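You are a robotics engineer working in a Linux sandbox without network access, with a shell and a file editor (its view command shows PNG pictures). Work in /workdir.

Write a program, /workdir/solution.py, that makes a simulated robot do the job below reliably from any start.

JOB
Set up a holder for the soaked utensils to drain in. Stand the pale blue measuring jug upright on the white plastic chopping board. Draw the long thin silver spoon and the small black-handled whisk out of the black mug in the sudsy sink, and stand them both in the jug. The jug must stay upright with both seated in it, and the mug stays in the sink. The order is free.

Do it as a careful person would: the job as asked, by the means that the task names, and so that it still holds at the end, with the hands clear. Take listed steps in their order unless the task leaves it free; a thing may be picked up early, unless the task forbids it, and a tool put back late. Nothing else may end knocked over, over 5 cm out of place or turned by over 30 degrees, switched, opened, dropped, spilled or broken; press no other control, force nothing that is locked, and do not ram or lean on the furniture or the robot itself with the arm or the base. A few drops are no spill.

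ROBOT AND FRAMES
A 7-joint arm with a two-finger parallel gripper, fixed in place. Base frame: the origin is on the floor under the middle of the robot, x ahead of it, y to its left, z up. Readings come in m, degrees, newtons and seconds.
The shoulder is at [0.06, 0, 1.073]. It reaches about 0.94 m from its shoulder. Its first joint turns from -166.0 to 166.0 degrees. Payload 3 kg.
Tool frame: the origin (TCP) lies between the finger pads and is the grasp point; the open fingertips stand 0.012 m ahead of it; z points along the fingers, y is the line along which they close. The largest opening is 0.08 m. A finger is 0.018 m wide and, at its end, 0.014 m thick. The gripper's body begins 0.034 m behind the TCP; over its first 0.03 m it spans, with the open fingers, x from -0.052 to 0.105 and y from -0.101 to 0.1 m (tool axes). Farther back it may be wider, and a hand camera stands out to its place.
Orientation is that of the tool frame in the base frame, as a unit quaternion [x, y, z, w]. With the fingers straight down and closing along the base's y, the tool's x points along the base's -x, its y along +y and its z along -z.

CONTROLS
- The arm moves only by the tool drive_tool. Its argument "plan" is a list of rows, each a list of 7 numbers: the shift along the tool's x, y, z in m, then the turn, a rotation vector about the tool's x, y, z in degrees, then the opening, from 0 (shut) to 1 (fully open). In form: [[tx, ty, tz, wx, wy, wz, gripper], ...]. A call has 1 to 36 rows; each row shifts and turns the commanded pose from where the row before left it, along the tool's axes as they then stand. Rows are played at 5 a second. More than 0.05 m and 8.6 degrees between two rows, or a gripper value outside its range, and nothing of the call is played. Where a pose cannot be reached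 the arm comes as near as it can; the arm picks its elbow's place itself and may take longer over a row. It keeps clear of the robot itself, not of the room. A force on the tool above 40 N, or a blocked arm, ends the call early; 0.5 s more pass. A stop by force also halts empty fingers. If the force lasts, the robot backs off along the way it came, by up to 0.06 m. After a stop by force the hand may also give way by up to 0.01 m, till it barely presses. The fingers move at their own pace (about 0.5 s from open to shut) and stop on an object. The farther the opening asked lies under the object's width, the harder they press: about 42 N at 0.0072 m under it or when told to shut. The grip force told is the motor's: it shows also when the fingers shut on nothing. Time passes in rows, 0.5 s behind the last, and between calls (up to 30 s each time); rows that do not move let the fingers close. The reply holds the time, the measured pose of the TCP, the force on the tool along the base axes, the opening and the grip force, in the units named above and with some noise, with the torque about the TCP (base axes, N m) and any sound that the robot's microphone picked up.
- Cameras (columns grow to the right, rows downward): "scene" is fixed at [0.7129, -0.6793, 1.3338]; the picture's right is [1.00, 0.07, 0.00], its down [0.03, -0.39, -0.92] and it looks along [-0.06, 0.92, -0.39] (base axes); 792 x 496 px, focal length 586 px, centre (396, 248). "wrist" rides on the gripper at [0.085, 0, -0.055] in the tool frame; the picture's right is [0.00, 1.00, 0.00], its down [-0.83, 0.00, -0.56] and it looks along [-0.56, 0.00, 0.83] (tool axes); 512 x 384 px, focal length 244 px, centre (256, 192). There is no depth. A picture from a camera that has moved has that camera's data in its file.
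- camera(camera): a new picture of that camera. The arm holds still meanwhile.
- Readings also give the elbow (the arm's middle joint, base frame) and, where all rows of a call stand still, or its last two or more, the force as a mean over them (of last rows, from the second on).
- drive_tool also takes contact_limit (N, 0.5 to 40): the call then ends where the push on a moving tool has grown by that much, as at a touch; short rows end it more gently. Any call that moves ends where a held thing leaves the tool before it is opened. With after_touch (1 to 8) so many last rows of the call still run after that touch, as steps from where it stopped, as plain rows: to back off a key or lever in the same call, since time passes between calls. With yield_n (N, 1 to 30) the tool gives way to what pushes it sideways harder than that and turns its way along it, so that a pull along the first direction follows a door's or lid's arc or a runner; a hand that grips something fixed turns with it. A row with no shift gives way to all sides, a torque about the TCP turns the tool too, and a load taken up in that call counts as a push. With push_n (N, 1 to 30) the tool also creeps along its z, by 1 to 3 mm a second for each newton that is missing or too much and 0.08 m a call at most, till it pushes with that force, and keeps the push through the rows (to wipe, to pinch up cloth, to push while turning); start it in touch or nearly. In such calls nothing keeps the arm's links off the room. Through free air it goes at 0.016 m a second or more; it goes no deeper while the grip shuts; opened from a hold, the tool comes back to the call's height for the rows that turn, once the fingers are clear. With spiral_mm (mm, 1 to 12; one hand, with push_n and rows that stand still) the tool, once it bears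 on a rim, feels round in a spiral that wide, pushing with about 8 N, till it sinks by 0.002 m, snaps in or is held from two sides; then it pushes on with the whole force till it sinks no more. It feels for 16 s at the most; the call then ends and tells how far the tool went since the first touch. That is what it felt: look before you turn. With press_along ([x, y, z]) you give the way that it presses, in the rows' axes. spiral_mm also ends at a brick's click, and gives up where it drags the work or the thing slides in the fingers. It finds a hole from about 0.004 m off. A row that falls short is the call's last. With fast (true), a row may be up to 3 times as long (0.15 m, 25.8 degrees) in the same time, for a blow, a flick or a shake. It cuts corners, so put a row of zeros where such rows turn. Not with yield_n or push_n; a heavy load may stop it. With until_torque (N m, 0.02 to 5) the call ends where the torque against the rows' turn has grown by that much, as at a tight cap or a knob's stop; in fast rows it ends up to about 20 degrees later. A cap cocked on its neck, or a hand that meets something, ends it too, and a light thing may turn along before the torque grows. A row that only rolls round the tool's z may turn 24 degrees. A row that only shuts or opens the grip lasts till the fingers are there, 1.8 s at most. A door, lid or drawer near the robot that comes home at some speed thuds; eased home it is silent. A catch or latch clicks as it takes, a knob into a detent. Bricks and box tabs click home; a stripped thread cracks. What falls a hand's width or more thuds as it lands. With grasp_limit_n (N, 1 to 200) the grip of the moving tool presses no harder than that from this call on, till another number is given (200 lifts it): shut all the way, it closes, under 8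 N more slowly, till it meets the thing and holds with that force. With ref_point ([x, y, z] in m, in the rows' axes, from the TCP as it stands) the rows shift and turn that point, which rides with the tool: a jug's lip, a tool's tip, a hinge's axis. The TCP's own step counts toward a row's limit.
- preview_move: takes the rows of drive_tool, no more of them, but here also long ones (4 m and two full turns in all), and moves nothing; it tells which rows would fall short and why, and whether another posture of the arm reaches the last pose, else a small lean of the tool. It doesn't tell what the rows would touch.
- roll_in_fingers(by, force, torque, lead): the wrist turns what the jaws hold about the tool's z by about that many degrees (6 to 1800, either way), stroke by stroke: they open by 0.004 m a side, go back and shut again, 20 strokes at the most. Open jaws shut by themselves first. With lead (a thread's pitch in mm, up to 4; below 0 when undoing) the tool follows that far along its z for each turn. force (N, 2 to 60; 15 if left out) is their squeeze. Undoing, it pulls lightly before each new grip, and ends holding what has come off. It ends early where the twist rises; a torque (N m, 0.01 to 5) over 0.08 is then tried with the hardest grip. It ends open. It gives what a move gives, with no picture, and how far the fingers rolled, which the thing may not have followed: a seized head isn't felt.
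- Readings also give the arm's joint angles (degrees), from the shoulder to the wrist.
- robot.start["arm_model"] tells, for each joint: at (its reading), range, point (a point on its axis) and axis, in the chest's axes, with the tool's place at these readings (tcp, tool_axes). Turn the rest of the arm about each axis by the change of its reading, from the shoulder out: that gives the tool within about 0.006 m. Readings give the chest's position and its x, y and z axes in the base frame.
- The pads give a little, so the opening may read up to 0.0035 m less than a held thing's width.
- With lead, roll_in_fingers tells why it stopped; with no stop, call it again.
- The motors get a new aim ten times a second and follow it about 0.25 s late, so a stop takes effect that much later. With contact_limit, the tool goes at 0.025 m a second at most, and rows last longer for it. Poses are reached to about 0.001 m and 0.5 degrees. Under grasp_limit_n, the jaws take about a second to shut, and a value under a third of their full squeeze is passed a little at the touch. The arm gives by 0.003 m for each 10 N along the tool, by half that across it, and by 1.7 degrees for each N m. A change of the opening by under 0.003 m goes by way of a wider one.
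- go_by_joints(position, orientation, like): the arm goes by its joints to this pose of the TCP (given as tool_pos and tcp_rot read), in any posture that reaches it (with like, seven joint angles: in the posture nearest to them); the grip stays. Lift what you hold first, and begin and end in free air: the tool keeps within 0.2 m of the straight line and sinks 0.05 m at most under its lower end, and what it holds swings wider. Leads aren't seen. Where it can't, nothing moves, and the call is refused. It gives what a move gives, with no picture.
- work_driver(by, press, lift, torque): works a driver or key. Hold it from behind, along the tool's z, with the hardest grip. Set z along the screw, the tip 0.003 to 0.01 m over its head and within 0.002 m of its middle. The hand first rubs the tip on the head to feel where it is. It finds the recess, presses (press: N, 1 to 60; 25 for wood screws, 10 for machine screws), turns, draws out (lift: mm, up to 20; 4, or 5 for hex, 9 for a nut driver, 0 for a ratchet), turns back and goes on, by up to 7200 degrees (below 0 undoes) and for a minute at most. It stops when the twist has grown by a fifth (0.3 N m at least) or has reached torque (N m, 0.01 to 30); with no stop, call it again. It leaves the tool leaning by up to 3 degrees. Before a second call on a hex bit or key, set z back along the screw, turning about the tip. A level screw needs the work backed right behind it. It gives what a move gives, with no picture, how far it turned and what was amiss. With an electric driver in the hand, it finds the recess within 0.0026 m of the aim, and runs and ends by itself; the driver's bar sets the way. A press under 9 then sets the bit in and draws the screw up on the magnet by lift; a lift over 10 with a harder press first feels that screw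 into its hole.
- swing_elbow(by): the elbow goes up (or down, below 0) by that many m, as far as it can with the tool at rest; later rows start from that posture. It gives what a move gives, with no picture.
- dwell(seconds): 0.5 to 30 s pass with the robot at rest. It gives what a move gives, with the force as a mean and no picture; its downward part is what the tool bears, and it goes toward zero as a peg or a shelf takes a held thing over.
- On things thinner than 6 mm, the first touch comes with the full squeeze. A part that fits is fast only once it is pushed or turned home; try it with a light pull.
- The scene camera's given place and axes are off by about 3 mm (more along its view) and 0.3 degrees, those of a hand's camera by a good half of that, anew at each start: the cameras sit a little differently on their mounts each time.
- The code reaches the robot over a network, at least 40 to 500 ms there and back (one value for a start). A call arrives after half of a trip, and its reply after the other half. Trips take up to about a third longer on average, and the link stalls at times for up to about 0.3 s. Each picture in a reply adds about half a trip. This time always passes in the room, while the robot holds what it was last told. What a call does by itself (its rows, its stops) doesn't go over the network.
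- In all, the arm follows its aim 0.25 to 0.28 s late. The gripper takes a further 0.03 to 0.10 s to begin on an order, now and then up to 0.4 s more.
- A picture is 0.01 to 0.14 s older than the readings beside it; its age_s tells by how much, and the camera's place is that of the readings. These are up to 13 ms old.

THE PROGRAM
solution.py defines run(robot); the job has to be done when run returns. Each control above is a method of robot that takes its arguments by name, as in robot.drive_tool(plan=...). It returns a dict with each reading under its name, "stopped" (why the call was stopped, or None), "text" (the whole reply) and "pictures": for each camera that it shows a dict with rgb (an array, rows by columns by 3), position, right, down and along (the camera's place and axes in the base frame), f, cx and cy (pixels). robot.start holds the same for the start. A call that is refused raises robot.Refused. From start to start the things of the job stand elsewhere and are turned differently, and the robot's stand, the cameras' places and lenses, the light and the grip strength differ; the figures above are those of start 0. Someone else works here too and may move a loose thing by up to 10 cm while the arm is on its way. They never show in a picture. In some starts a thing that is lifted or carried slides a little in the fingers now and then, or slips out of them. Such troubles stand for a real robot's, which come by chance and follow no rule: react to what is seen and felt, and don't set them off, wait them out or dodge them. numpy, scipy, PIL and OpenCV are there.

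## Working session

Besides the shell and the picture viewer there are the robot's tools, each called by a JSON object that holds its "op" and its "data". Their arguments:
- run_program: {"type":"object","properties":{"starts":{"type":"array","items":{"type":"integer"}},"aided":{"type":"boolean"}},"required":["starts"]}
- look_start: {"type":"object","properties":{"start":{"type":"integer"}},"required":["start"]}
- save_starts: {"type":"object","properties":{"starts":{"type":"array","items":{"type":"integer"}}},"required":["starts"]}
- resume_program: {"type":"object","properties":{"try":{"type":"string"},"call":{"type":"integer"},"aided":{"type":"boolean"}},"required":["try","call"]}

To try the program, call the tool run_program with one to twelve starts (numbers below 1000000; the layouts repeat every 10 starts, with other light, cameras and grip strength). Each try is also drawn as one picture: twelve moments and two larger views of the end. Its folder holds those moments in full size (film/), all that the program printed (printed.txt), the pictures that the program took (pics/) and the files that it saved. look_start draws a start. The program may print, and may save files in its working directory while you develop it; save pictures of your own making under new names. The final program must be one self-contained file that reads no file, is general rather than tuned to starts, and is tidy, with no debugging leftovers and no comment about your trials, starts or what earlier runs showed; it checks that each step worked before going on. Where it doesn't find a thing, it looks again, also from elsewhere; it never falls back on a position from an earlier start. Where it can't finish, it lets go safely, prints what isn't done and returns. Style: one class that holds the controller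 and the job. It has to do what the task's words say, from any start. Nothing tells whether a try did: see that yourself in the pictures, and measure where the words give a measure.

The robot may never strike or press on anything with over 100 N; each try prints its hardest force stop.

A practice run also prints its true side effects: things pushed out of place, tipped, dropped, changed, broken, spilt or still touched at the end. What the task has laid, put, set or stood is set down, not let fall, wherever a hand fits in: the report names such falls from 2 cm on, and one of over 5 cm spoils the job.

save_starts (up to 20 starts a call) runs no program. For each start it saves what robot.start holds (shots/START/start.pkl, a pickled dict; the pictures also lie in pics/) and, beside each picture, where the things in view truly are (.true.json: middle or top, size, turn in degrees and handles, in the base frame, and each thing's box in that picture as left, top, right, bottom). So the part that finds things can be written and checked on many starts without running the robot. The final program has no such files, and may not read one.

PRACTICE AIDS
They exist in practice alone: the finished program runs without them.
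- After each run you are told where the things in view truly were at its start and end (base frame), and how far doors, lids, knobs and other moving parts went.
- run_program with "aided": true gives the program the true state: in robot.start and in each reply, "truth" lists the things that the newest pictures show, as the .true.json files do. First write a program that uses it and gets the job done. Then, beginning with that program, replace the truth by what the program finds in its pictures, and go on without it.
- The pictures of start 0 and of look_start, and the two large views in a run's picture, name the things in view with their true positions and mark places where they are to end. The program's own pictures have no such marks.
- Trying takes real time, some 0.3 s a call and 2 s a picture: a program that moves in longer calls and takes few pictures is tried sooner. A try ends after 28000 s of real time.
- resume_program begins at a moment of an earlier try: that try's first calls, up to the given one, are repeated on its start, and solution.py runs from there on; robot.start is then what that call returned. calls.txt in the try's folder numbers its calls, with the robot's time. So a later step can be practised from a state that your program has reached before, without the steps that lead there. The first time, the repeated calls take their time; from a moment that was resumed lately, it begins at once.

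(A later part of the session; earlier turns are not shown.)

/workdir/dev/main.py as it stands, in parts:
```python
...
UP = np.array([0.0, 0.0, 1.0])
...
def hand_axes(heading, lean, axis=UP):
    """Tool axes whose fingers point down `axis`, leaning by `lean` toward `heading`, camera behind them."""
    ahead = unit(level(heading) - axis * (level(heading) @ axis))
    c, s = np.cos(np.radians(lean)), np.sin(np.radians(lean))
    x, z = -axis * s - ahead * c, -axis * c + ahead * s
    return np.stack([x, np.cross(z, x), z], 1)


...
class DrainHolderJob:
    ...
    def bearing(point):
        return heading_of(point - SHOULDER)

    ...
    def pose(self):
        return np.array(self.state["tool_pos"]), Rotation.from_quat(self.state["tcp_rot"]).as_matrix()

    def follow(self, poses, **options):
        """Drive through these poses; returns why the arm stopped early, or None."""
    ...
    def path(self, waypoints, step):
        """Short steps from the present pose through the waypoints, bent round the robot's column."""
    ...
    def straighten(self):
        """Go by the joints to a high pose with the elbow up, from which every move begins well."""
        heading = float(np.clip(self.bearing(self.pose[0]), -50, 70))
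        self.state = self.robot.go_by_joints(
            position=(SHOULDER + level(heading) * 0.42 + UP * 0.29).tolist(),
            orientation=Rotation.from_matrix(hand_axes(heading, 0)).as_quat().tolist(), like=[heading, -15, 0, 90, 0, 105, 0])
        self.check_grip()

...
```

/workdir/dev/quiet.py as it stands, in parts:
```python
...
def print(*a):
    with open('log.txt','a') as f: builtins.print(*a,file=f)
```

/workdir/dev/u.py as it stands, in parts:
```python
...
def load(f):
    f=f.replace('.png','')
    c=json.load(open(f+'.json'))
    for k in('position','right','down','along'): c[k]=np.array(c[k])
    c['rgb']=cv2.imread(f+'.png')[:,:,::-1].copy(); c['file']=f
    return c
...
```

```bash
cd /workdir/dev; sed -n 420,800p main.py
```

```text
            head = cv2.blur(np.tanh(change / 0.3), (6, 9))
            for sense in (1, -1):
                scores = handle * (0.5 + np.roll(head, sense * round((to_middle - 0.025) / pitch), 1))
                best = np.unravel_index(np.argmax(scores), scores.shape)
                fits.append({"foot": points[best] - sense * axis * to_middle, "axis": sense * axis, "score": scores[best]})
        return max(fits, key=lambda fit: fit["score"])

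    def find_lying(self, views, name, rough):
        """The utensil that lies about there, fitted sideways and in height."""
        length, side = UTENSILS[name]["length"], np.cross(UP, rough["axis"])
        spots = np.linspace(0.122, length - 0.012, 24)

        def lines(rows):
            low, high = (rough["foot"] + rough["axis"] * s + side * rows[:, k:k + 1] + UP * rows[:, k + 1:k + 2]
                         for k, s in ((0, 0.11), (2, length)))
            return low - unit(high - low) * 0.11, unit(high - low)

        def flat_score(rows, slack=0.0):
            return self.rod_score(views, name, *lines(rows), spots, slack) - 60.0 * (rows[:, 1] - rows[:, 3]) ** 2

        sideways, upward = np.arange(-0.012, 0.0121, 0.003), np.arange(-0.006, 0.05, 0.008)
        rows = np.stack(np.meshgrid(sideways, upward, sideways, upward), -1).reshape(-1, 4)
        best, score = climb(flat_score, rows[np.argmax(flat_score(rows, 0.001))], [0.002] * 4, 2)
        fit = self.fit_tip(views, name, *lines(best[None]), score)
        return self.fit_tip(views, name, fit["foot"][None], fit["axis"][None], score)

    def measure_held(self, view, background):
        """The angle between the fingers and the held utensil, from what is new in the scene camera's picture."""
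        (pos, axes), angle = self.pose, self.held["angle"]
        change = np.array(view["colours"]) - np.array(background["colours"])
        change = np.linalg.norm(change - np.median(change, (1, 2), keepdims=True), axis=0)
        angles = angle + np.arange(-24.0, 24.1, 0.5)
        rods = np.outer(np.sin(np.radians(angles)), axes[:, 0]) + np.outer(np.cos(np.radians(angles)), axes[:, 2])
        uv, _ = project(view, pos + rods[:, None] * np.linspace(0.025, self.held["reach"] - 0.03, 60)[:, None])
        run = uv[:, -1] - uv[:, 0]
        normal = unit(np.stack([run[:, 1], -run[:, 0]], 1))[:, None, None]
        lines = uv[:, None] + normal * np.arange(-9.0, 9.1, 0.5)[:, None, None]
        ridge = sample(change, lines) - np.maximum(sample(change, lines + 8 * normal), sample(change, lines - 8 * normal))
        scores = np.tanh(np.maximum(ridge, 0) / 0.3).mean(2).max(1)
        near_best = angles[scores > scores.max() - 0.08]
        if scores.max() > 0.5 and np.ptp(near_best) < 14 and np.linalg.norm(run, axis=1).min() > 45:
            return float(near_best.mean())
        return angle

    # ------------------------------------------------------------------ reach and clearance

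    @staticmethod
    def wrist_distance(pos, axes):
        """How far from the shoulder the wrist has to be for this pose of the tool."""
        to_shoulder = SHOULDER - pos + HAND_LENGTH * axes[:, 2]
        along = to_shoulder @ axes[:, 2]
        return float(np.hypot(along, np.linalg.norm(to_shoulder - along * axes[:, 2]) - WRIST_OFFSET))

    def in_reach(self, positions, axes):
        return all(WRIST_NEAR <= self.wrist_distance(p, axes) <= WRIST_FAR for p in positions)

    @staticmethod
    def bearing(point):
        return heading_of(point - SHOULDER)

    @staticmethod
    def clearance(obstacles, positions, axes, opening, fingers=True):
        """The least distance between obstacle points and the hand, a set of boxes, at these positions."""
        w = opening / 2
        boxes = np.array([
            ((-0.021, 0.0, -0.050), (0.021, 0.101, -0.034)), ((-0.034, 0.0, -0.110), (0.034, 0.104, -0.050)),
            ((0.030, 0.0, -0.090), (0.112, 0.018, -0.040)), ((-0.054, 0.0, -0.085), (-0.030, 0.047, -0.040)),
            ((-0.055, 0.0, -0.260), (0.055, 0.060, -0.110)),
            ((-0.009, w, -0.012), (0.009, w + 0.014, 0.012)), ((-0.011, w + 0.006, -0.034), (0.011, w + 0.027, -0.016)),
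        ])[:None if fingers else -2]
        local = ((obstacles[None] - np.array(positions)[:, None]) @ axes).reshape(-1, 1, 3)
        local[..., 1] = np.abs(local[..., 1])
        beyond = np.maximum(boxes[:, 0] - local, local - boxes[:, 1])
        return float((np.linalg.norm(np.maximum(beyond, 0), axis=2) + np.minimum(beyond.max(2), 0)).min())

    @staticmethod
    def rod_points(utensil):
        return np.linspace(utensil["foot"], utensil["tip"], 36)

    def jug_points(self, jug):
        handle = jug["base"] + level(jug["handle"]) * JUG_HANDLE[:, :1] + UP * JUG_HANDLE[:, 1:]
        spout = jug["base"] + level(jug["handle"]) * JUG_SPOUT[:, :1] + UP * JUG_SPOUT[:, 1:]
        return np.vstack([self.jug_body(jug["base"])[48:], handle + UP * 0.005, spout])

    # ------------------------------------------------------------------ moving

    @property
    def pose(self):
        return np.array(self.state["tool_pos"]), Rotation.from_quat(self.state["tcp_rot"]).as_matrix()

    def follow(self, poses, **options):
        """Drive through these poses; returns why the arm stopped early, or None."""
        pos, axes = self.pose
        rows = []
        for next_pos, next_axes in poses:
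            spin = Rotation.from_matrix(axes.T @ next_axes).as_rotvec(degrees=True)
            rows.append([float(x) for x in (*(axes.T @ (next_pos - pos)), *spin, self.opening / FULL_OPENING)])
            pos, axes = next_pos, next_axes
        for first in range(0, len(rows), 36):
            self.state = self.robot.drive_tool(plan=rows[first:first + 36], **options)
            self.check_grip()
            if self.state["stopped"]:
                return self.state["stopped"]
        return None

    def path(self, waypoints, step):
        """Short steps from the present pose through the waypoints, bent round the robot's column."""
        poses, (pos, axes) = [], self.pose
        for goal, goal_axes in waypoints:
            a, b = self.bearing(pos), self.bearing(goal)
            near, far = turn(UP, -a) @ (pos - SHOULDER), turn(UP, -b) @ (goal - SHOULDER)
            spin = Rotation.from_matrix((turn(UP, -a) @ axes).T @ turn(UP, -b) @ goal_axes).as_rotvec()
            distance = np.hypot(np.linalg.norm(far - near), np.radians(b - a) * max(near[0], far[0]))
            count = int(np.ceil(max(distance / step, (np.degrees(np.linalg.norm(spin)) + abs(b - a)) / 7.5, 1)))
            for t in np.linspace(0, 1, count + 1)[1:]:
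                swing = turn(UP, a + t * (b - a))
                poses.append((SHOULDER + swing @ (near + t * (far - near)),
                              swing @ turn(UP, -a) @ axes @ Rotation.from_rotvec(t * spin).as_matrix()))
            pos, axes = goal, goal_axes
        return poses

    def move(self, *waypoints, step=0.04):
        """Move through free air."""
        stopped = self.follow(self.path(waypoints, step))
        if stopped:
            raise Setback(f"the arm was stopped ({stopped})")
        if np.linalg.norm(self.pose[0] - waypoints[-1][0]) > 0.03:
            raise Setback("the arm did not get there")

    def settle(self, pos, axes):
        """Take out what is left of the last move's error."""
        for _ in range(2):
            if np.linalg.norm(self.pose[0] - pos) > 0.0015:
                self.move((pos, axes), step=0.01)
        if np.linalg.norm(self.pose[0] - pos) > 0.008:
            raise Setback("the hand did not get to its place")

    def feel(self, pos, axes, limit, step):
        """Move slowly to a pose; returns whether something was touched on the way."""
        return self.follow(self.path([(pos, axes)], step), contact_limit=limit) is not None

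    def within_reach(self, pos, axes):
        """This position, drawn in toward the robot as far as the arm's length asks."""
        for _ in range(80):
            if self.wrist_distance(pos, axes) <= WRIST_FAR:
                break
            pos = pos - level(self.bearing(pos)) * 0.005
        return pos

    def travel(self, pos, axes, height=TRANSIT_Z):
        """Go up, across above everything, and down to a pose, with the elbow high."""
        start, start_axes = self.pose
        waypoints = []
        if np.linalg.norm((pos - start)[:2]) > 0.25:
            if start[2] < height - 0.01:
                waypoints.append((self.within_reach(np.r_[start[:2], height], start_axes), start_axes))
            if pos[2] < height - 0.01:
                waypoints.append((self.within_reach(np.r_[pos[:2], height], axes), axes))
        self.move(*waypoints, (pos, axes))
        if abs(self.state["joint angles"][2]) > 25:
            self.state = self.robot.swing_elbow(by=0.3)

    def glide(self, pos, axes):
        """Move along a straight line, starting and ending gently."""
        start, start_axes = self.pose
        spin = Rotation.from_matrix(start_axes.T @ axes).as_rotvec()
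        count = int(np.ceil(1.5 * max(np.linalg.norm(pos - start) / 0.025, np.degrees(np.linalg.norm(spin)) / 7.5, 1)))
        t = np.linspace(0, 1, count + 1)[1:]
        stopped = self.follow([(start + s * (pos - start), start_axes @ Rotation.from_rotvec(s * spin).as_matrix())
                               for s in t * t * (3 - 2 * t)])
        if stopped:
            raise Setback(f"the arm was stopped ({stopped})")

    def look_from(self, target, heading, back, height, lean):
        """A picture from a camera place `back` before the target along `heading` and `height` above it."""
        axes = hand_axes(heading, lean)
        pos = target - level(heading) * back + UP * height - axes @ CAMERA_IN_TOOL
        pos[2] = max(pos[2], CARRY_Z) if self.held else pos[2]
        self.travel(self.within_reach(pos, axes), axes)
        return self.look()

    # ------------------------------------------------------------------ holding

    def set_fingers(self, opening, force=FIRM_GRIP):
        self.opening = opening
        self.state = self.robot.drive_tool(plan=[[0.0] * 6 + [opening / FULL_OPENING]], grasp_limit_n=force)

    def grip(self, name, opening):
        """Shut the fingers; returns whether they hold this thing, else opens them again."""
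        self.set_fingers(0.0)
        narrowest, widest = HELD_WIDTHS[name]
        if narrowest < self.state["opening"] < widest:
            self.held = {"name": name}
        else:
            self.set_fingers(opening)
        return self.held is not None

    def check_grip(self):
        if self.held and self.state["opening"] < HELD_WIDTHS[self.held["name"]][0]:
            name, self.held = self.held["name"], None
            raise Setback(f"the {name} has slipped out of the fingers")

    def release(self, opening, away):
        """Open the fingers and take them off what they held."""
        self.held = None
        self.set_fingers(opening)
        pos, axes = self.pose
        self.move((pos + away, axes), step=0.015)

    def rise(self):
        """Go straight up, out of everything's way."""
        pos, axes = self.pose
        if pos[2] < TRANSIT_Z - 0.02:
            self.follow(self.path([(self.within_reach(np.r_[pos[:2], TRANSIT_Z], axes), axes)], 0.04))
        self.opening = self.opening if self.held else FULL_OPENING

    def straighten(self):
        """Go by the joints to a high pose with the elbow up, from which every move begins well."""
        heading = float(np.clip(self.bearing(self.pose[0]), -50, 70))
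        self.state = self.robot.go_by_joints(
            position=(SHOULDER + level(heading) * 0.42 + UP * 0.29).tolist(),
            orientation=Rotation.from_matrix(hand_axes(heading, 0)).as_quat().tolist(), like=[heading, -15, 0, 90, 0, 105, 0])
        self.check_grip()

    # ------------------------------------------------------------------ looking round

    def survey(self):
        """Find whichever of the jug, the board and the mug is not known, from high over the counter."""
        places = grid(SHOULDER * (1, 1, 0), 1.0, 0.012)
        distance = np.linalg.norm(places[:, :2] - SHOULDER[:2], axis=1)
        places = places[(distance > 0.22) & (distance < 1.0) & (places[:, 0] > -0.35)]
        for headings, back in (((-35, 20, 75), 0.66), ((100, 50, 0, -60), 0.56)):
            views = [self.look_from(np.r_[SHOULDER[:2], COUNTER_Z] + level(h), h, back, 0.52, -8) for h in headings]
            self.jug = self.jug or if_sure(self.find_jug(views, places + UP * (COUNTER_Z + BOARD_Z) / 2), 0.3)
            if self.jug:
                views = [self.hide(view, self.jug_body(self.jug["base"], 0.005)) for view in views]
            self.board = self.board or if_sure(self.find_board(views, places + UP * BOARD_Z), 0.65)
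            self.mug = self.mug or if_sure(self.find_mug(views, places + UP * MUG_RIM_Z), 0.27)
            if self.jug and self.board and self.mug:
                return
        raise Setback("the jug, the board or the mug is not to be seen")

    def on_board(self, base, margin):
        offset = turn(UP, -self.board["heading"]) @ (base - self.board["top"])
        return abs(offset[0]) < BOARD_LENGTH / 2 - margin and abs(offset[1]) < BOARD_WIDTH / 2 - margin

    def jug_placed(self):
        return bool(self.jug and self.board and self.on_board(self.jug["base"], JUG_FOOT_R + 0.008))

    def look_at_board(self):
        top = self.board["top"]
        view = self.look_from(top, self.bearing(top), 0.09, 0.42, -10)
        view = self.hide(view, self.jug_body(self.jug["base"], 0.005))
        self.board = if_sure(self.find_board([view], grid(top, 0.15, 0.012)), 0.6)
        if not self.board:
            raise Setback("the board is not where it was")

    def look_at_jug(self, sides):
        """Fit the jug to close pictures from these sides; returns the views."""
        for _ in range(3):
            base = self.jug["base"]
            views = [self.look_from(base, self.bearing(base) + side, 0.19, 0.36, 14) for side in sides]
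            height = BOARD_Z if self.on_board(base, 0.0) else COUNTER_Z
            jug = self.find_jug(views, grid(np.r_[base[:2], height], 0.15, 0.012))
            last = if_sure(self.find_jug(views[-1:], grid(jug["base"], 0.15, 0.012)), 0.2) or jug
            if last["score"] < 0.2:
                break
            moved = np.linalg.norm(last["base"] - jug["base"]) > 0.008 or np.linalg.norm(jug["base"] - base) > 0.05
            self.jug = last if moved else jug
            if not moved:
                return views
        self.jug = None
        raise Setback("the jug is not standing where it was")

    def jug_shift(self, view):
        """How far the jug is, in this view, from where it was last seen."""
        jug = self.find_jug([view], grid(self.jug["base"], 0.12, 0.012))
        return float(np.linalg.norm(jug["base"] - self.jug["base"]))

    def look_at_mug(self, sides):
        """Fit the mug to close pictures from above and from these sides; returns the views."""
        for _ in range(3):
            rim = self.mug["rim"]
            heading = self.bearing(rim)
            views = [self.look_from(rim, heading, 0.2, 0.33, 8)]
            mug = self.find_mug(views, grid(rim, 0.14, 0.01))
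            rim = np.r_[mug["rim"][:2], rim[2]]
            if mug["score"] < 0.4:
                break
            views += [self.look_from(rim, heading + side, 0.15, 0.205, 28) for side in sides]
            self.mug = self.find_mug(views, grid(rim, 0.03, 0.01))
            if self.mug["score"] > 0.5:
                return views
        self.mug = None
        raise Setback("the mug is not where it was")

    def look_over_counter(self, middle):
        return self.look_from(middle, self.bearing(middle), 0.10, 0.50, -12)

    def mug_as_vessel(self):
        return {"rim": self.mug["rim"], "radius": MUG_RIM_R - 0.002, "floor": MUG_RIM_R - 0.009,
                "depth": MUG_DEPTH, "sure": SURE_IN_MUG}

    def jug_as_vessel(self):
        return {"rim": self.jug["base"] + UP * JUG_HEIGHT, "radius": JUG_RIM_R - 0.002, "floor": JUG_FOOT_R - 0.006,
                "depth": JUG_HEIGHT - JUG_FLOOR, "sure": SURE_IN_JUG}

    def standing_in(self, views, vessel, names):
        """Those of these utensils that are seen to stand in the vessel."""
        found = {}
        for name in (name for name in UTENSILS if name in names):
            utensil = self.find_standing(views, name, vessel)
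            if utensil["score"] > vessel["sure"][name]:
                found[name] = utensil
                views = [self.hide(view, self.rod_points(utensil)[10:], 0.019) for view in views]
        return found

    def inspect(self):
        """See where the board and the jug are, and which of the utensils taken so far stand in the jug."""
        self.in_jug = {}
        self.look_at_board()
        expected = self.drawn - ({self.held["name"]} if self.held else set())
        for sides in ((32, 0, -32), (-70, -45), (45, 70)):
            views = self.look_at_jug(sides)
            self.in_jug = {**self.standing_in(views, self.jug_as_vessel(), expected), **self.in_jug}
            if expected <= set(self.in_jug):
                return

    # ------------------------------------------------------------------ the jug

    def plan_jug_grasp(self):
        """A pinch on the rim, away from handle and spout, with the hand as upright as reach allows."""
        base, obstacles, options = self.jug["base"], self.jug_points(self.jug), []
        taper = np.degrees(np.arctan((JUG_RIM_R - JUG_FOOT_R) / JUG_HEIGHT))
        for swing in range(-60, 61, 10):
            heading = self.bearing(base) + swing
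            for side in (90, -90):
                from_handle = abs(wrap(heading + side - self.jug["handle"]))
                if not 40 <= from_handle <= 130:
                    continue
                wall = turn(level(heading + side + 90), taper) @ UP
                pos = base + level(heading + side) * (JUG_RIM_R - 0.001) + UP * JUG_HEIGHT - wall * 0.016
                for lean in range(0, 56, 5):
                    axes = hand_axes(heading, lean, wall)
                    if self.in_reach([pos, pos + UP * 0.06], axes):
                        room = self.clearance(obstacles, [pos], axes, 0.04, fingers=False)
                        for utensil in self.in_jug.values():
                            way = [pos + UP * z for z in (0.0, 0.03, 0.06, 0.09)]
                            room = min(room, self.clearance(self.rod_points(utensil), way, axes, 0.04) - 0.008)
                        cost = lean + 0.15 * abs(swing) + 0.1 * abs(from_handle - 80) + 3000 * max(0.012 - room, 0)
                        options.append((cost, pos, axes))
                        break
        if not options:
            raise Setback("the jug is out of reach")
        return min(options, key=lambda option: option[0])[1:]

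    def move_jug(self):
        """Pinch the jug's rim, carry it low over the counter and stand it on the middle of the board."""
        base = self.jug["base"]
        pos, axes = self.plan_jug_grasp()
        self.opening = 0.04
        self.travel(pos + UP * 0.07, axes)
        for height in (0.07, 0.04):
            self.settle(pos + UP * height, axes)
            if self.jug_shift(self.look()) > 0.009:
                raise Setback("the jug has been moved")
        if self.feel(pos, axes, 4.0, 0.005):
            raise Setback("the fingers met something at the jug's rim")
        if not self.grip("jug", 0.04):
            raise Setback("the fingers missed the jug's rim")
        pos, axes = self.pose
        self.move((pos + UP * (BOARD_Z + JUG_LIFT - base[2]), axes), step=0.01)
        goal, spin = self.board["top"], self.bearing(self.board["top"]) - self.bearing(base)
        down, down_axes = goal + turn(UP, spin) @ (pos - base), turn(UP, spin) @ axes
        self.glide(down + UP * JUG_LIFT, down_axes)
        self.jug = dict(self.jug, base=goal, handle=self.jug["handle"] + spin)
        self.set_jug_down()

    def set_jug_down(self):
        pos, axes = self.pose
        self.feel(np.r_[pos[:2], COUNTER_Z + JUG_HEIGHT - 0.025], axes, 3.0, 0.002)
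```

```bash
cd /workdir/dev; sed -n 800,1200p main.py; cat trace.py exp.py build.sh ed.py
```

```text
        self.feel(np.r_[pos[:2], COUNTER_Z + JUG_HEIGHT - 0.025], axes, 3.0, 0.002)
        self.release(0.03, UP * 0.05)

    # ------------------------------------------------------------------ the utensils

    def plan_draw(self, name, utensil, others):
        """A grasp square to the handle that keeps the hand off the other utensil and what is round the mug."""
        shape, rim = UTENSILS[name], self.mug["rim"]
        ground = np.r_[rim[:2], COUNTER_Z + 0.008]
        around = np.vstack([ground + level(np.arange(0, 360, 6.0)) * r for r in np.arange(MUG_FREE_R, 0.23, 0.016)])
        obstacles = np.vstack([around, rim + level(np.arange(0, 360, 15.0)) * MUG_RIM_R])
        pos = utensil["tip"] - utensil["axis"] * shape["hold"]
        options = []
        for swing in range(-75, 76, 5):
            for lean in range(30, 81, 5):
                axes = hand_axes(self.bearing(pos) + swing, lean, utensil["axis"])
                back = -axes[:, 2]
                way = [pos + back * 0.05 + UP * 0.04, pos + back * 0.05, pos + back * 0.025, pos, pos + UP * 0.04]
                if not self.in_reach([pos, pos + UP * 0.12], axes):
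                    continue
                room = min(self.clearance(obstacles, [pos], axes, shape["open"]), 0.02)
                for other in others:
                    room = min(room, self.clearance(self.rod_points(other), way, axes, shape["open"]) - 0.009)
                spare = min(WRIST_FAR - self.wrist_distance(pos, axes), 0.02)
                options.append((room + 0.15 * spare - 5e-5 * lean - 2e-5 * abs(swing), pos, axes, lean))
        if not options:
            raise Setback(f"the {name} is out of reach")
        return max(options, key=lambda option: option[0])[1:]

    def draw(self, name, utensil, others):
        """Draw a utensil out of the mug."""
        shape = UTENSILS[name]
        pos, axes, lean = self.plan_draw(name, utensil, others)
        ready = pos - axes[:, 2] * 0.05
        self.opening = shape["open"]
        self.move((np.r_[ready[:2], max(ready[2], 1.06)], axes), (ready, axes), step=0.025)
        self.settle(ready, axes)
        touched = self.feel(pos, axes, 3.5, 0.005)
        if touched or not self.grip(name, shape["open"]):
            self.move((ready, axes), step=0.015)
            raise Setback(f"the fingers did not get round the {name}")
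        self.drawn.add(name)
        self.held.update(angle=float(lean), reach=shape["length"] - shape["hold"], source=self.pose)
        if self.feel(pos + UP * 0.115, axes, 8.0, 0.005):
            self.put_back()
            raise Setback(f"the {name} caught on something")
        self.move((self.within_reach(pos + UP * 0.21, axes), axes), step=0.025)

    def search_counter(self, name):
        """The utensil, if it has fallen and lies between the mug and the jug."""
        middle, before = self.before[name]
        view = self.look_over_counter(middle)
        for other in self.in_jug.values():
            view = self.hide(view, self.rod_points(other), 0.03)
        rough = if_sure(self.find_fallen(view, before, name, middle), 0.3)
        if not rough:
            return None
        spot = rough["foot"] + rough["axis"] * 0.7 * UTENSILS[name]["length"]
        views = [self.look_from(spot + np.cross(UP, rough["axis"]) * side, self.bearing(spot), 0.08, 0.33, -8)
                 for side in (0.09, 0.0, -0.09)]
        utensil = if_sure(self.find_lying(views, name, rough), SURE_ON_COUNTER)
        return utensil if utensil and utensil["tip"][2] > COUNTER_Z - 0.02 else None

    def plan_pick(self, name, utensil):
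        """A grasp from above on a lying utensil, as near its tip as the arm reaches, away from spots that failed."""
        obstacles = np.vstack([self.jug_points(self.jug), *(self.rod_points(other) for other in self.in_jug.values())])
        options = []
        for reach in np.arange(0.06, UTENSILS[name]["length"] - 0.027, 0.005):
            pos = utensil["foot"] + utensil["axis"] * reach
            pos[2] = max(pos[2] + 0.002, COUNTER_Z + 0.011)
            way = [pos + UP * z for z in (0.0, 0.05, 0.1)]
            for heading in heading_of(utensil["axis"]) + np.array([0.0, 180.0]):
                swing = abs(wrap(heading - self.bearing(pos)))
                for lean in (0, 6, 12):
                    axes = hand_axes(heading, lean)
                    if swing < 100 and self.in_reach(way, axes) and self.clearance(obstacles, way, axes, 0.03) > 0.008:
                        merit = sum(min(np.linalg.norm(pos - spot), 0.03) for spot in self.failed_picks)
                        merit += 0.035 * (reach >= SHORTEST_REACH) + 0.1 * reach - 3e-4 * lean - 1e-5 * swing
                        options.append((merit, pos, axes, reach))
        if not options:
            raise Setback(f"the {name} lies where the hand cannot get at it")
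        return max(options, key=lambda option: option[0])[1:]

    def pick_up(self, name, utensil):
        """Take up a lying utensil; one that cannot be held near its tip is first laid nearer the robot."""
        pos, axes, reach = self.plan_pick(name, utensil)
        self.opening = 2 * UTENSILS[name]["radius"] + 0.016
        self.travel(pos + UP * 0.1, axes)
        self.settle(pos + UP * 0.1, axes)
        if self.feel(pos, axes, 3.0, 0.004):
            self.move((self.pose[0] + UP * 0.0005, axes))
        if self.pose[0][2] > pos[2] + 0.014 or not self.grip(name, self.opening):
            self.failed_picks.append(pos)
            raise Setback(f"the fingers did not get round the {name}")
        self.held.update(angle=32.0 if axes[:, 0] @ utensil["axis"] < 0 else 18.0, reach=reach, source=self.pose)
        if reach >= SHORTEST_REACH:
            return self.swing_upright()
        nearer = np.r_[pos[:2], COUNTER_Z + 0.011] - level(self.bearing(pos)) * (SHORTEST_REACH + 0.04 - reach)
        self.move((pos + UP * 0.04, axes), (np.r_[nearer[:2], pos[2] + 0.04], axes), step=0.01)
        self.feel(nearer, axes, 2.0, 0.002)
        self.release(2 * UTENSILS[name]["radius"] + 0.016, UP * 0.05)
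        raise Setback(f"the {name} has been laid nearer")

    def swing_upright(self):
        """Raise the lightly held handle till the utensil hangs from it, then hold it firmly."""
        self.set_fingers(0.0, LIGHT_GRIP)
        pos, axes = self.pose
        top = self.within_reach(pos + UP * (self.held["reach"] + 0.07), axes)
        self.move((top, axes), (top, hand_axes(heading_of(-axes[:, 0]), 35)), step=0.012)
        self.set_fingers(0.0)
        self.check_grip()

    def fetch(self, name):
        """Take a utensil from the mug, or from the counter if it has fallen there."""
        self.tries[name] += 1
        if name in self.drawn:
            lying = self.search_counter(name)
            if lying:
                return self.pick_up(name, lying)
        else:
            middle = np.r_[(self.mug["rim"] + self.jug["base"])[:2] / 2, COUNTER_Z]
            self.before[name] = (middle, self.look_over_counter(middle))
        for sides in ((42, 0, -42), (-22, 22)):
            standing = self.standing_in(self.look_at_mug(sides), self.mug_as_vessel(), set(UTENSILS) - set(self.in_jug))
            if name in standing:
                return self.draw(name, standing.pop(name), list(standing.values()))
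        self.tries[name] += 2
        raise Setback(f"the {name} is not to be seen")

    def put_back(self):
        """Lower the held utensil to where it was taken from, and let go."""
        (pos, axes), name = self.held["source"], self.held["name"]
        if np.linalg.norm((self.pose[0] - pos)[:2]) > 0.02:
            self.travel(self.within_reach(pos + UP * 0.21, axes), axes)
            self.move((pos + UP * 0.13, axes), step=0.02)
        self.feel(pos, axes, 3.5, 0.005)
        self.release(UTENSILS[name]["open"], -axes[:, 2] * 0.05)

    def plan_seat(self, blocked):
        """Where to stand the held utensil in the jug: leaning on the rim, clear of the other and of blocked spots."""
        shape, vessel = UTENSILS[self.held["name"]], self.jug_as_vessel()
        rim, jug_points = vessel["rim"], self.jug_points(self.jug)
        others = [self.rod_points(other) for other in self.in_jug.values()]
        options = []
        for way in range(-120, 121, 15):
            heading = self.bearing(rim) + way
            for ahead, side in ((0.012, 0.0), (0.024, 0.0), (0.0, 0.0), (0.006, 0.02), (0.006, -0.02), (-0.018, 0.0)):
                foot = rim - UP * vessel["depth"] + level(heading) * ahead + level(heading + 90) * side
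                rest = np.sqrt((vessel["radius"] - shape["radius"] - 0.009) ** 2 - side ** 2)
                axis = unit(rim + level(heading) * rest + level(heading + 90) * side - foot)
                pos = foot + axis * self.held["reach"]
                swept = np.vstack([np.linspace(foot, pos, 20) + UP * z for z in np.arange(0, 0.2, 0.015)])
                merit = -0.25 * np.hypot(ahead - 0.008, side) - (0.0 if others else 2e-4 * abs(way + 45))
                merit += sum(min(np.linalg.norm(foot - spot), 0.03) for spot in blocked)
                for other in others:
                    merit += min(np.linalg.norm(swept[:, None] - other, axis=2).min(), 0.034)
                    merit += 0.05 * min(np.linalg.norm(pos - other[-1]), 0.11)
                for swing in range(-60, 61, 15):
                    axes = hand_axes(self.bearing(rim) + swing, self.held["angle"], axis)
                    if not self.in_reach([pos, pos + UP * 0.18], axes):
                        continue
                    room = self.clearance(jug_points, [pos], axes, shape["open"])
                    for other in others:
                        room = min(room, self.clearance(other, [pos], axes, shape["open"]) - 0.009)
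                    options.append((merit + 2 * min(room, 0.015) - 4e-5 * abs(swing), pos, axes, foot))
        if not options:
            raise Setback("the jug is out of reach")
        return max(options, key=lambda option: option[0])[1:]

    def carry(self, above, axes):
        """Take the held utensil to this pose over the jug, its foot passing above whatever stands there."""
        start, base = self.pose[0], self.jug["base"]
        height = max([above[2]] + [other["tip"][2] + 0.02 + self.held["reach"] for other in self.in_jug.values()])
        waypoints = [(np.r_[above[:2], height], axes), (above, axes)]
        if np.linalg.norm((start - base)[:2]) > 0.3:
            waypoints.insert(0, (np.r_[above[:2] + unit((start - above)[:2]) * 0.16, height], axes))
        else:
            waypoints.insert(0, (np.r_[start[:2], height], self.pose[1]))
        self.move(*waypoints, step=0.03)

    def seat(self):
        """Lower the held utensil into the jug till its foot stands on the floor, and let go."""
        name, blocked = self.held["name"], []
        background = self.look("scene")
        for _ in range(7):
            pos, axes, foot = self.plan_seat(blocked)
            above = pos + UP * (JUG_HEIGHT + 0.04)
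            self.carry(above, axes)
            view = self.look("scene")
            if not self.held.get("doubted") and self.jug_shift(view) > 0.025:
                self.held["doubted"] = True
                raise Setback("the jug seems to have been moved")
            angle, self.held["angle"] = self.held["angle"], self.measure_held(view, background)
            if abs(self.held["angle"] - angle) > 3.0:
                continue
            self.settle(above, axes)
            if self.feel(pos + UP * 0.03, axes, 2.5, 0.005):
                blocked.append(foot)
                self.move((above, axes), step=0.02)
                continue
            self.feel(pos - UP * 0.03, axes, 2.5, 0.002)
            self.release(UTENSILS[name]["open"], unit(unit(pos - foot) - axes[:, 2]) * 0.06)
            return
        raise Setback(f"the {name} does not go into the jug")

    # ------------------------------------------------------------------ the job

    def undone(self):
        """What is left to do, by the last look."""
        left = [] if self.jug_placed() else ["the jug is not standing on the board"]
        return left + [f"the {name} is not standing in the jug" for name in UTENSILS if name not in self.in_jug]

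    def advance(self):
        """Look at how things stand and take the next step; returns whether there was one to take."""
        if not (self.jug and self.board and self.mug):
            self.survey()
        self.inspect()
        wanted = [name for name in UTENSILS if name not in self.in_jug and self.tries[name] < TRIES]
        if self.held:
            self.seat()
        elif not self.jug_placed():
            self.move_jug()
        elif wanted:
            self.fetch(min(wanted, key=lambda name: self.tries[name] // 3))
            self.seat()
        else:
            return False
        return True

    def let_go(self):
        """Put down whatever is still held, and take the hand clear."""
        for _ in range(3):
            try:
                if self.held:
                    self.set_jug_down() if self.held["name"] == "jug" else self.put_back()
                return self.rise()
            except (Setback, self.robot.Refused) as trouble:
                print(f"Letting go was held up, as {trouble}.")

    def run(self):
        afresh = True
        for _ in range(ROUNDS):
            try:
                if self.held and self.held["name"] == "jug":
                    self.set_jug_down()
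                self.rise()
                if afresh:
                    afresh = False
                    self.straighten()
                if not self.advance():
                    break
            except (Setback, self.robot.Refused) as trouble:
                print(f"Looking again, as {trouble}.")
                afresh = not isinstance(trouble, self.robot.Refused)
        self.let_go()
        left = self.undone()
        print(f"Not done: {'; '.join(left)}." if left else "Done: the jug stands on the board with the whisk and the spoon in it.")


def run(robot):
    DrainHolderJob(robot).run()


# ---- development tracing
import functools as _ft, time as _tm
def _fmt(x):
    if isinstance(x, dict):
        if 'light' in x: return 'view'
        return '{' + ' '.join(f'{k}={_fmt(v)}' for k, v in x.items()) + '}'
    if isinstance(x, np.ndarray):
        if x.shape == (3, 3): return 'z' + str(np.round(x[:, 2], 2).tolist()) + 'y' + str(np.round(x[:, 1], 2).tolist())
        return str(np.round(x, 4).tolist()) if x.size < 8 else f'arr{x.shape}'
    if isinstance(x, (list, tuple)): return '(' + ' '.join(_fmt(v) for v in x[:9]) + ')'
    if isinstance(x, (float, np.floating)): return f'{x:.4g}'
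    return str(x)
def _log(*a):
    with open('log.txt', 'a') as f: print(*a, file=f)
def _wrap(name):
    f = getattr(DrainHolderJob, name)
    if isinstance(vars(DrainHolderJob)[name], staticmethod): f = (lambda h: lambda self, *a, **k: h(*a, **k))(f)
    @_ft.wraps(f)
    def g(self, *a, **k):
        t = _tm.process_time()
        try: r = f(self, *a, **k)
        except Exception as e:
            _log(' ', name, 'RAISED', repr(e)); raise
        _log(' ', name, *[x for x in a if isinstance(x, str)], '->', _fmt(r), f'[{_tm.process_time()-t:.1f}s]')
        return r
    setattr(DrainHolderJob, name, g)
for _n in list(vars(DrainHolderJob)):
    if _n.startswith(('find_', 'plan_', 'measure_')) or _n in ('jug_shift', 'grip', 'draw', 'pick_up', 'seat', 'move_jug', 'inspect', 'advance'): _wrap(_n)
class _Spy:
    def __init__(s, r): s.r = r; s.start = r.start; s.Refused = r.Refused; s.n = 0
    def __getattr__(s, n):
        def f(**k):
            s.n += 1
            r = getattr(s.r, n)(**k)
            if n == 'camera': _log(s.n, 'camera', k['camera'])
            elif 'tool_pos' in r:
                _log(s.n, n, len(k.get('plan', [])), {a: b for a, b in k.items() if a in ('contact_limit', 'grasp_limit_n')} or '', 't', r['time_s'], r['tool_pos'], 'F', r['ft_force'], 'T', r['wrist_torque'], 'o', r['opening'], r['finger_force'], 'q', [round(x) for x in r['joint angles']], r['stopped'] or '', [l for l in r['text'].split('\n') if 'sound' in l or 'heard' in l or 'short' in l] or '')
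            else: _log(s.n, n, r['text'])
            return r
        return f
def run(robot):
    DrainHolderJob(_Spy(robot)).run()

def run(robot):
    job = DrainHolderJob(robot)
    pos, axes = job.pose
    print(pos, robot.start['joint angles'], robot.start['elbow'], robot.start['pictures']['scene']['position'])
    for name, d in (("up", (0, 0, .12)), ("+x", (.25, 0, 0)), ("+x+y", (.25, .1, 0)), ("+x-y", (.3, -.1, 0)), ("+x down", (.25, 0, -.05)), ("+y", (0, .1, 0)), ("+x up", (.3, 0, .1)), ("-y", (0, -.08, 0))):
        n = 8
        r = robot.preview_move(plan=[[*(axes.T @ np.array(d) / n).tolist(), 0, 0, 0, 1]] * n)
        print(name, r['text'][:230].replace('\n', ' | '))
    for h, rr, z, like in ((70, .42, .29, 0), (45, .42, .29, 1), (45, .42, .15, 1), (20, .42, .29, 1), (20, .42, .15, 0)):
        try:
            k = dict(like=[h, -15, 0, 90, 0, 105, 0]) if like else {}
            job.state = robot.go_by_joints(position=(SHOULDER + level(float(h)) * rr + UP * z).tolist(), orientation=Rotation.from_matrix(hand_axes(float(h), 0)).as_quat().tolist(), **k)
            print(h, rr, z, like, 'ok', job.state['joint angles'], job.state['time_s'])
        except robot.Refused as e: print(h, rr, z, like, e)
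#!/bin/sh
cd /workdir; cat dev/main.py dev/trace.py > solution.py; python3 -c "import ast;ast.parse(open('solution.py').read())"
class Ed:
    def __init__(s,f='/workdir/dev/main.py'): s.f=f; s.s=open(f).read()
    def rep(s,a,b,n=1):
        assert s.s.count(a)==n,(a,s.s.count(a)); s.s=s.s.replace(a,b)
    def between(s,a,b,new):
        i=s.s.index(a); j=s.s.index(b,i+1); s.s=s.s[:i]+new+s.s[j:]
    def save(s): open(s.f,'w').write(s.s)
```

```bash
cd /workdir; ls; ls shots | tr '\n' ' '; python3 - <<'E'
import pickle,glob,numpy as np
for f in sorted(glob.glob('shots/*/start.pkl'),key=lambda f:(int(f.split('/')[1])%10,int(f.split('/')[1]))):
    s=pickle.load(open(f,'rb'))
    print(f.split('/')[1],s['tool_pos'],s['tcp_rot'],s['joint angles'],s['elbow'])
print(s['arm_model'])
E
```

```text
dev
pics
runs
shots
solution.py
start0
0 1 10 11 12 13 14 15 16 17 18 19 2 20 21 22 23 24 25 26 27 28 29 3 30 31 32 33 34 35 36 37 38 39 4 5 6 7 8 9 0 [0.2878, 0.4073, 1.1839] [0.0, 1.0, 0.0, 0.0] [58.0, -17.1, 2.4, 120.4, 0.7, 76.6, 60.1] [0.0489, -0.0108, 1.3979]
10 [0.4695, 0.1599, 1.1782] [0.0, 1.0, 0.0, 0.0] [19.7, -21.8, 1.4, 125.6, 0.5, 76.2, 20.9] [0.0184, -0.0112, 1.3983]
20 [0.2874, 0.3166, 1.2209] [0.0, 1.0, 0.0, 0.0] [51.1, -30.4, 2.5, 126.6, 1.3, 83.8, 53.1] [0.0039, -0.0687, 1.3866]
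30 [0.2693, 0.3671, 1.1684] [0.0, 1.0, 0.0, 0.0] [65.0, -24.9, -4.0, 129.7, -1.7, 75.1, 61.8] [0.0399, -0.0544, 1.3947]
1 [0.4172, 0.2481, 1.2255] [0.0, 1.0, 0.0, 0.0] [31.8, -22.5, 2.4, 119.3, 0.9, 83.1, 33.9] [0.0213, -0.0234, 1.3971]
11 [0.504, 0.0389, 1.1993] [0.0, 1.0, 0.0, 0.0] [3.0, -20.8, 1.7, 121.7, 0.6, 79.1, 4.5] [0.0252, -0.0011, 1.4004]
21 [0.4455, 0.2052, 1.2138] [0.0, 1.0, 0.0, 0.0] [24.8, -22.3, 2.7, 120.9, 1.0, 81.4, 27.1] [0.0192, -0.0141, 1.3943]
31 [0.3701, 0.1721, 1.1782] [0.0, 1.0, 0.0, 0.0] [23.4, -37.4, 4.3, 137.8, 2.7, 79.6, 26.4] [-0.0594, -0.0446, 1.3748]
2 [0.5469, -0.0227, 1.1896] [0.0, 1.0, 0.0, 0.0] [-0.8, -13.5, -1.6, 116.0, -0.4, 77.4, -2.3] [0.0657, -0.0003, 1.4001]
12 [0.4329, 0.0719, 1.1479] [0.0, 1.0, 0.0, 0.0] [8.6, -32.5, 2.0, 138.8, 1.1, 73.7, 9.9] [-0.0382, -0.0151, 1.3856]
22 [0.3675, 0.3621, 1.1499] [0.0, 1.0, 0.0, 0.0] [49.1, -15.2, 0.5, 123.6, 0.1, 71.6, 49.5] [0.0536, -0.004, 1.4]
32 [0.4015, 0.0861, 1.2002] [0.0, 1.0, 0.0, 0.0] [9.3, -37.6, 3.6, 134.8, 2.2, 82.8, 11.9] [-0.0668, -0.0151, 1.373]
3 [0.4125, 0.2231, 1.1754] [0.0, 1.0, 0.0, 0.0] [29.6, -25.9, 2.3, 129.6, 1.0, 76.3, 31.4] [0.0018, -0.0271, 1.3956]
13 [0.5161, -0.0402, 1.2342] [0.0, 1.0, 0.0, 0.0] [-1.4, -18.3, -3.1, 114.2, -1.0, 84.1, -4.2] [0.0361, -0.004, 1.3973]
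23 [0.2869, 0.35, 1.191] [0.0, 1.0, 0.0, 0.0] [53.5, -25.9, 2.9, 127.3, 1.3, 78.6, 55.9] [0.0182, -0.0487, 1.3904]
33 [0.4268, 0.3419, 1.177] [0.0, 1.0, 0.0, 0.0] [42.0, -11.0, 0.9, 115.3, 0.2, 75.7, 42.9] [0.0762, 0.0144, 1.4004]
4 [0.3994, 0.0955, 1.1361] [0.0, 1.0, 0.0, 0.0] [12.7, -37.6, 2.5, 144.1, 1.6, 73.4, 14.2] [-0.0646, -0.0233, 1.376]
14 [0.3861, 0.25, 1.2387] [0.0, 1.0, 0.0, 0.0] [32.5, -26.4, 3.9, 120.7, 1.7, 85.6, 35.8] [-0.001, -0.0308, 1.3904]
24 [0.1658, 0.3548, 1.1491] [0.0, 1.0, 0.0, 0.0] [70.5, -34.3, 2.4, 140.0, 1.4, 74.3, 72.1] [0.0196, -0.1056, 1.3818]
34 [0.0417, 0.4103, 1.2126] [0.0, 1.0, 0.0, 0.0] [61.7, -30.0, 24.0, 124.7, 11.8, 83.3, 81.3] [-0.0106, -0.0662, 1.3831]
5 [0.4424, 0.2937, 1.16] [0.0, 1.0, 0.0, 0.0] [35.1, -14.2, 2.2, 121.1, 0.6, 73.1, 37.1] [0.0611, 0.0016, 1.3988]
15 [0.3425, -0.1511, 1.2054] [0.0, 1.0, 0.0, 0.0] [-14.9, -44.1, -9.1, 137.6, -6.3, 86.1, -21.1] [-0.0983, 0.0304, 1.3568]
25 [0.3911, -0.0559, 1.1851] [0.0, 1.0, 0.0, 0.0] [-3.3, -41.0, -4.6, 139.1, -3.1, 81.8, -6.4] [-0.0845, 0.0017, 1.3628]
35 [0.4789, 0.079, 1.1686] [0.0, 1.0, 0.0, 0.0] [8.6, -24.2, 1.8, 129.2, 0.8, 75.0, 10.0] [0.0087, -0.0046, 1.3947]
6 [0.357, 0.1666, 1.2303] [0.0, 1.0, 0.0, 0.0] [22.1, -39.1, 5.0, 131.3, 3.1, 87.8, 25.9] [-0.0677, -0.045, 1.3663]
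16 [0.4983, -0.1813, 1.2366] [0.0, 1.0, 0.0, 0.0] [-20.4, -15.3, -1.8, 111.0, -0.5, 84.3, -22.1] [0.053, -0.0005, 1.3991]
26 [0.4506, 0.0459, 1.1864] [0.0, 1.0, 0.0, 0.0] [3.4, -30.2, 2.6, 131.4, 1.3, 78.7, 5.4] [-0.0264, -0.0034, 1.386]
36 [0.4416, 0.2168, 1.1898] [0.0, 1.0, 0.0, 0.0] [27.4, -22.0, 1.9, 124.1, 0.7, 77.9, 29.0] [0.0228, -0.0173, 1.3983]
7 [0.3781, -0.1057, 1.205] [0.0, 1.0, 0.0, 0.0] [-12.6, -40.7, -4.1, 136.1, -2.7, 84.6, -15.5] [-0.084, 0.027, 1.3662]
17 [0.4211, -0.0864, 1.2035] [0.0, 1.0, 0.0, 0.0] [-8.7, -34.1, -3.6, 131.8, -2.1, 82.2, -11.4] [-0.0486, 0.0127, 1.38]
27 [0.3989, -0.0321, 1.1787] [0.0, 1.0, 0.0, 0.0] [-1.2, -40.1, -3.1, 139.5, -2.0, 80.5, -3.3] [-0.083, -0.0013, 1.3679]
37 [0.4016, 0.0851, 1.1466] [0.0, 1.0, 0.0, 0.0] [11.3, -37.8, 2.2, 142.8, 1.4, 75.0, 12.7] [-0.0642, -0.0238, 1.3734]
8 [0.3711, -0.1113, 1.1673] [0.0, 1.0, -0.001, 0.0] [-12.2, -42.2, -5.7, 142.4, -4.0, 79.7, -15.7] [-0.0905, 0.0228, 1.36]
18 [0.2881, -0.4558, 1.2364] [0.0, 1.0, 0.0, 0.0] [-61.2, -9.1, -2.0, 104.5, -0.3, 84.5, -63.2] [0.0759, -0.0299, 1.3983]
28 [0.4476, -0.1615, 1.1524] [0.0, 1.0, 0.0, 0.0] [-21.0, -25.1, -1.4, 132.3, -0.6, 72.8, -22.0] [0.0039, 0.0209, 1.3937]
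38 [0.4772, 0.0869, 1.1603] [0.0, 1.0, 0.0, 0.0] [10.6, -24.1, 1.0, 130.3, 0.4, 73.8, 11.4] [0.0083, -0.0081, 1.3954]
9 [0.1215, 0.3933, 1.1899] [0.0, 1.0, 0.0, -0.001] [77.3, -29.4, 3.0, 130.3, 1.6, 79.1, 79.6] [0.0375, -0.0792, 1.3892]
19 [0.1506, 0.4746, 1.1976] [0.0, 1.0, 0.0, 0.0] [78.2, -14.2, 0.9, 115.6, 0.2, 78.6, 79.0] [0.0605, 0.0058, 1.3982]
29 [0.1516, 0.4381, 1.1869] [-0.001, 1.0, 0.0, 0.0] [72.0, -20.6, 5.3, 123.2, 1.9, 77.3, 76.5] [0.0412, -0.0296, 1.3983]
39 [-0.1235, 0.3917, 1.2106] [-0.001, 1.0, 0.0, 0.0] [27.2, -60.2, 53.1, 117.8, 45.5, 103.3, 73.7] [-0.1922, -0.0576, 1.2729]
{'at': [27.16, -60.24, 53.06, 117.8, 45.47, 103.29, 73.71], 'range': [[-164.0, 164.0], [-99.0, 99.0], [-164.0, 164.0], [6.0, 174.0], [-164.0, 164.0], [-33.0, 179.0], [-209.0, 119.0]], 'point': [[0.06, 0.0, 0.0], [0.06, 0.0, 0.0], [-0.1841, -0.1252, 0.1569], [-0.1923, -0.0553, 0.1999], [-0.1479, 0.3072, 0.3445], [-0.1479, 0.3072, 0.3445], [-0.1233, 0.3916, 0.2375]], 'axis': [[0.0, 0.0, 1.0], [-0.4564, 0.8898, 0.0], [-0.7724, -0.3962, 0.4964], [-0.6273, 0.3536, -0.6939], [0.2723, 0.9343, 0.23], [-0.96, 0.2798, -0.0001], [0.0001, 0.0, -1.0]], 'slides': [False, False, False, False, False, False, False], 'tcp': [-0.1233, 0.3916, 0.1375], 'tool_axes': [[-1.0, -0.0007, -0.0001], [-0.0007, 1.0, 0.0], [0.0001, 0.0, -1.0]]}
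```

```bash
cd /workdir; ls runs 2>/dev/null | tail -30; ls -d */ ; for d in $(ls -d */017* 2>/dev/null); do echo $d; cat $d/printed.txt; done
```

```text
011_start42
011_start43
011_start44
011_start45
011_start46
011_start47
011_start48
011_start49
011_start50
012_start21
013_start21
013_start23
014_start21
014_start23
015_start20
015_start21
015_start22
015_start24
015_start25
015_start27
016_start30
016_start31
016_start32
016_start33
016_start34
016_start35
016_start38
016_start39
017_start39
017_start49
dev/
pics/
runs/
shots/
start0/
runs/017_start39
[-0.1235  0.3917  1.2106] [27.2, -60.2, 53.1, 117.8, 45.5, 103.3, 73.7] [-0.1922, -0.0576, 1.2729] [-0.6315  0.4078  1.3821]
up would fall short: row 4, 5, 6, 7, 8 (row 4: the arm would meet the robot's body; short by 0.007 m and 0.0 degrees; no clear posture reaches the last pose from here; it does with the tool turned by [0.0, -30.0, 0.0] degrees about t
+x would fall short: row 4, 5, 6, 7, 8 (row 4: the arm would meet the robot's body; short by 0.018 m and 0.0 degrees; another posture of the arm reaches the last pose)
+x+y would fall short: row 4, 5, 6, 7, 8 (row 4: the arm would meet the robot's body; short by 0.022 m and 0.0 degrees; another posture of the arm reaches the last pose)
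+x-y would fall short: row 3, 4, 5, 6, 7, 8 (row 3: the arm would meet the robot's body; short by 0.031 m and 0.0 degrees; another posture of the arm reaches the last pose)
+x down would fall short: row 4, 5, 6, 7, 8 (row 4: the arm would meet the robot's body; short by 0.009 m and 0.0 degrees; another posture of the arm reaches the last pose)
+y every row is in reach
+x up would fall short: row 3, 4, 5, 6, 7, 8 (row 3: the arm would meet the robot's body; short by 0.024 m and 0.0 degrees; another posture of the arm reaches the last pose)
-y would fall short: row 7, 8 (row 7: the arm would meet the robot's body; short by 0.01 m and 0.0 degrees; no clear posture reaches the last pose from here; it does with the tool turned by [-15.0, 0.0, 0.0] degrees about the base ax
70 0.42 0.29 0 it found no way there; nothing moved
45 0.42 0.29 1 it found no way there; nothing moved
45 0.42 0.15 1 it found no way there; nothing moved
20 0.42 0.29 1 it found no way there; nothing moved
20 0.42 0.15 0 it found no way there; nothing moved
runs/017_start49
[-0.0088  0.4648  1.1928] [42.7, -25.7, 46.1, 118.0, 18.5, 81.0, 82.8] [-0.0431, -0.015, 1.3793] [0.9661 0.0098 1.3198]
up would fall short: row 1, 2, 3, 4, 5, 6, 7, 8 (row 1: the arm would meet the robot's body; short by 0.013 m and 0.0 degrees; no clear posture reaches the last pose from here; it does with the tool turned by [-15.0, 0.0, 0.0] degree
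+x every row is in reach
+x+y would fall short: row 1, 2, 3, 4, 5, 6, 7, 8 (row 1: the arm would meet the robot's body; short by 0.029 m and 0.0 degrees; another posture of the arm reaches the last pose)
+x-y every row is in reach
+x down every row is in reach
+y would fall short: row 1, 2, 3, 4, 5, 6, 7, 8 (row 1: the arm would meet the robot's body; short by 0.011 m and 0.0 degrees; another posture of the arm reaches the last pose)
+x up would fall short: row 1, 2, 3, 4, 5, 6, 7, 8 (row 1: the arm would meet the robot's body; short by 0.028 m and 0.0 degrees; another posture of the arm reaches the last pose)
-y would fall short: row 4 (row 4: the arm would meet the robot's body; short by 0.009 m and 0.0 degrees; another posture of the arm reaches the last pose)
70 0.42 0.29 0 ok [103.6, -21.0, -24.4, 94.7, -8.8, 104.3, 8.4] 7.4
45 0.42 0.29 1 ok [43.7, -18.4, 0.9, 94.6, 0.4, 103.7, -0.4] 10.2
45 0.42 0.15 1 ok [17.3, -27.6, 21.6, 121.9, 10.0, 84.0, -9.3] 12.1
20 0.42 0.29 1 ok [19.3, -18.3, 0.5, 94.6, 0.1, 103.7, -0.3] 14.0
20 0.42 0.15 0 ok [18.9, -25.1, 0.8, 122.0, 0.4, 83.0, -0.4] 15.9
```

```bash
cd /workdir/dev; cat > exp.py <<'E'

def run(robot):
    job = DrainHolderJob(robot)
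    pos, axes = job.pose
    print(pos, robot.start['joint angles'], robot.start['elbow'])
    def rows(poses):
        p, a = job.pose; out = []
        for q, b in poses:
            out.append([float(x) for x in (*(a.T @ (q - p)), *Rotation.from_matrix(a.T @ b).as_rotvec(degrees=True), 1)]); p, a = q, b
        return out
    b = job.bearing(pos)
    for lean in (0, 15, 30):
        for dz in (0, 0.05):
            r = robot.preview_move(plan=rows(job.path([(pos + UP * dz, hand_axes(b, lean))], 0.04)))
            print(lean, dz, r['text'][:230].replace('\n', ' | '))
    print(job.follow(job.path([(pos, hand_axes(b, 15))], 0.04)), job.pose[0], job.state['joint angles'])
    job.state = robot.swing_elbow(by=0.3); print(job.pose[0], job.state['joint angles'])
    try:
        job.straighten(); print('ok', job.pose[0], job.state['joint angles'], job.state['time_s'])
    except robot.Refused as e: print(e)
E
cat main.py exp.py > ../solution.py
```

```text
(no output)
```

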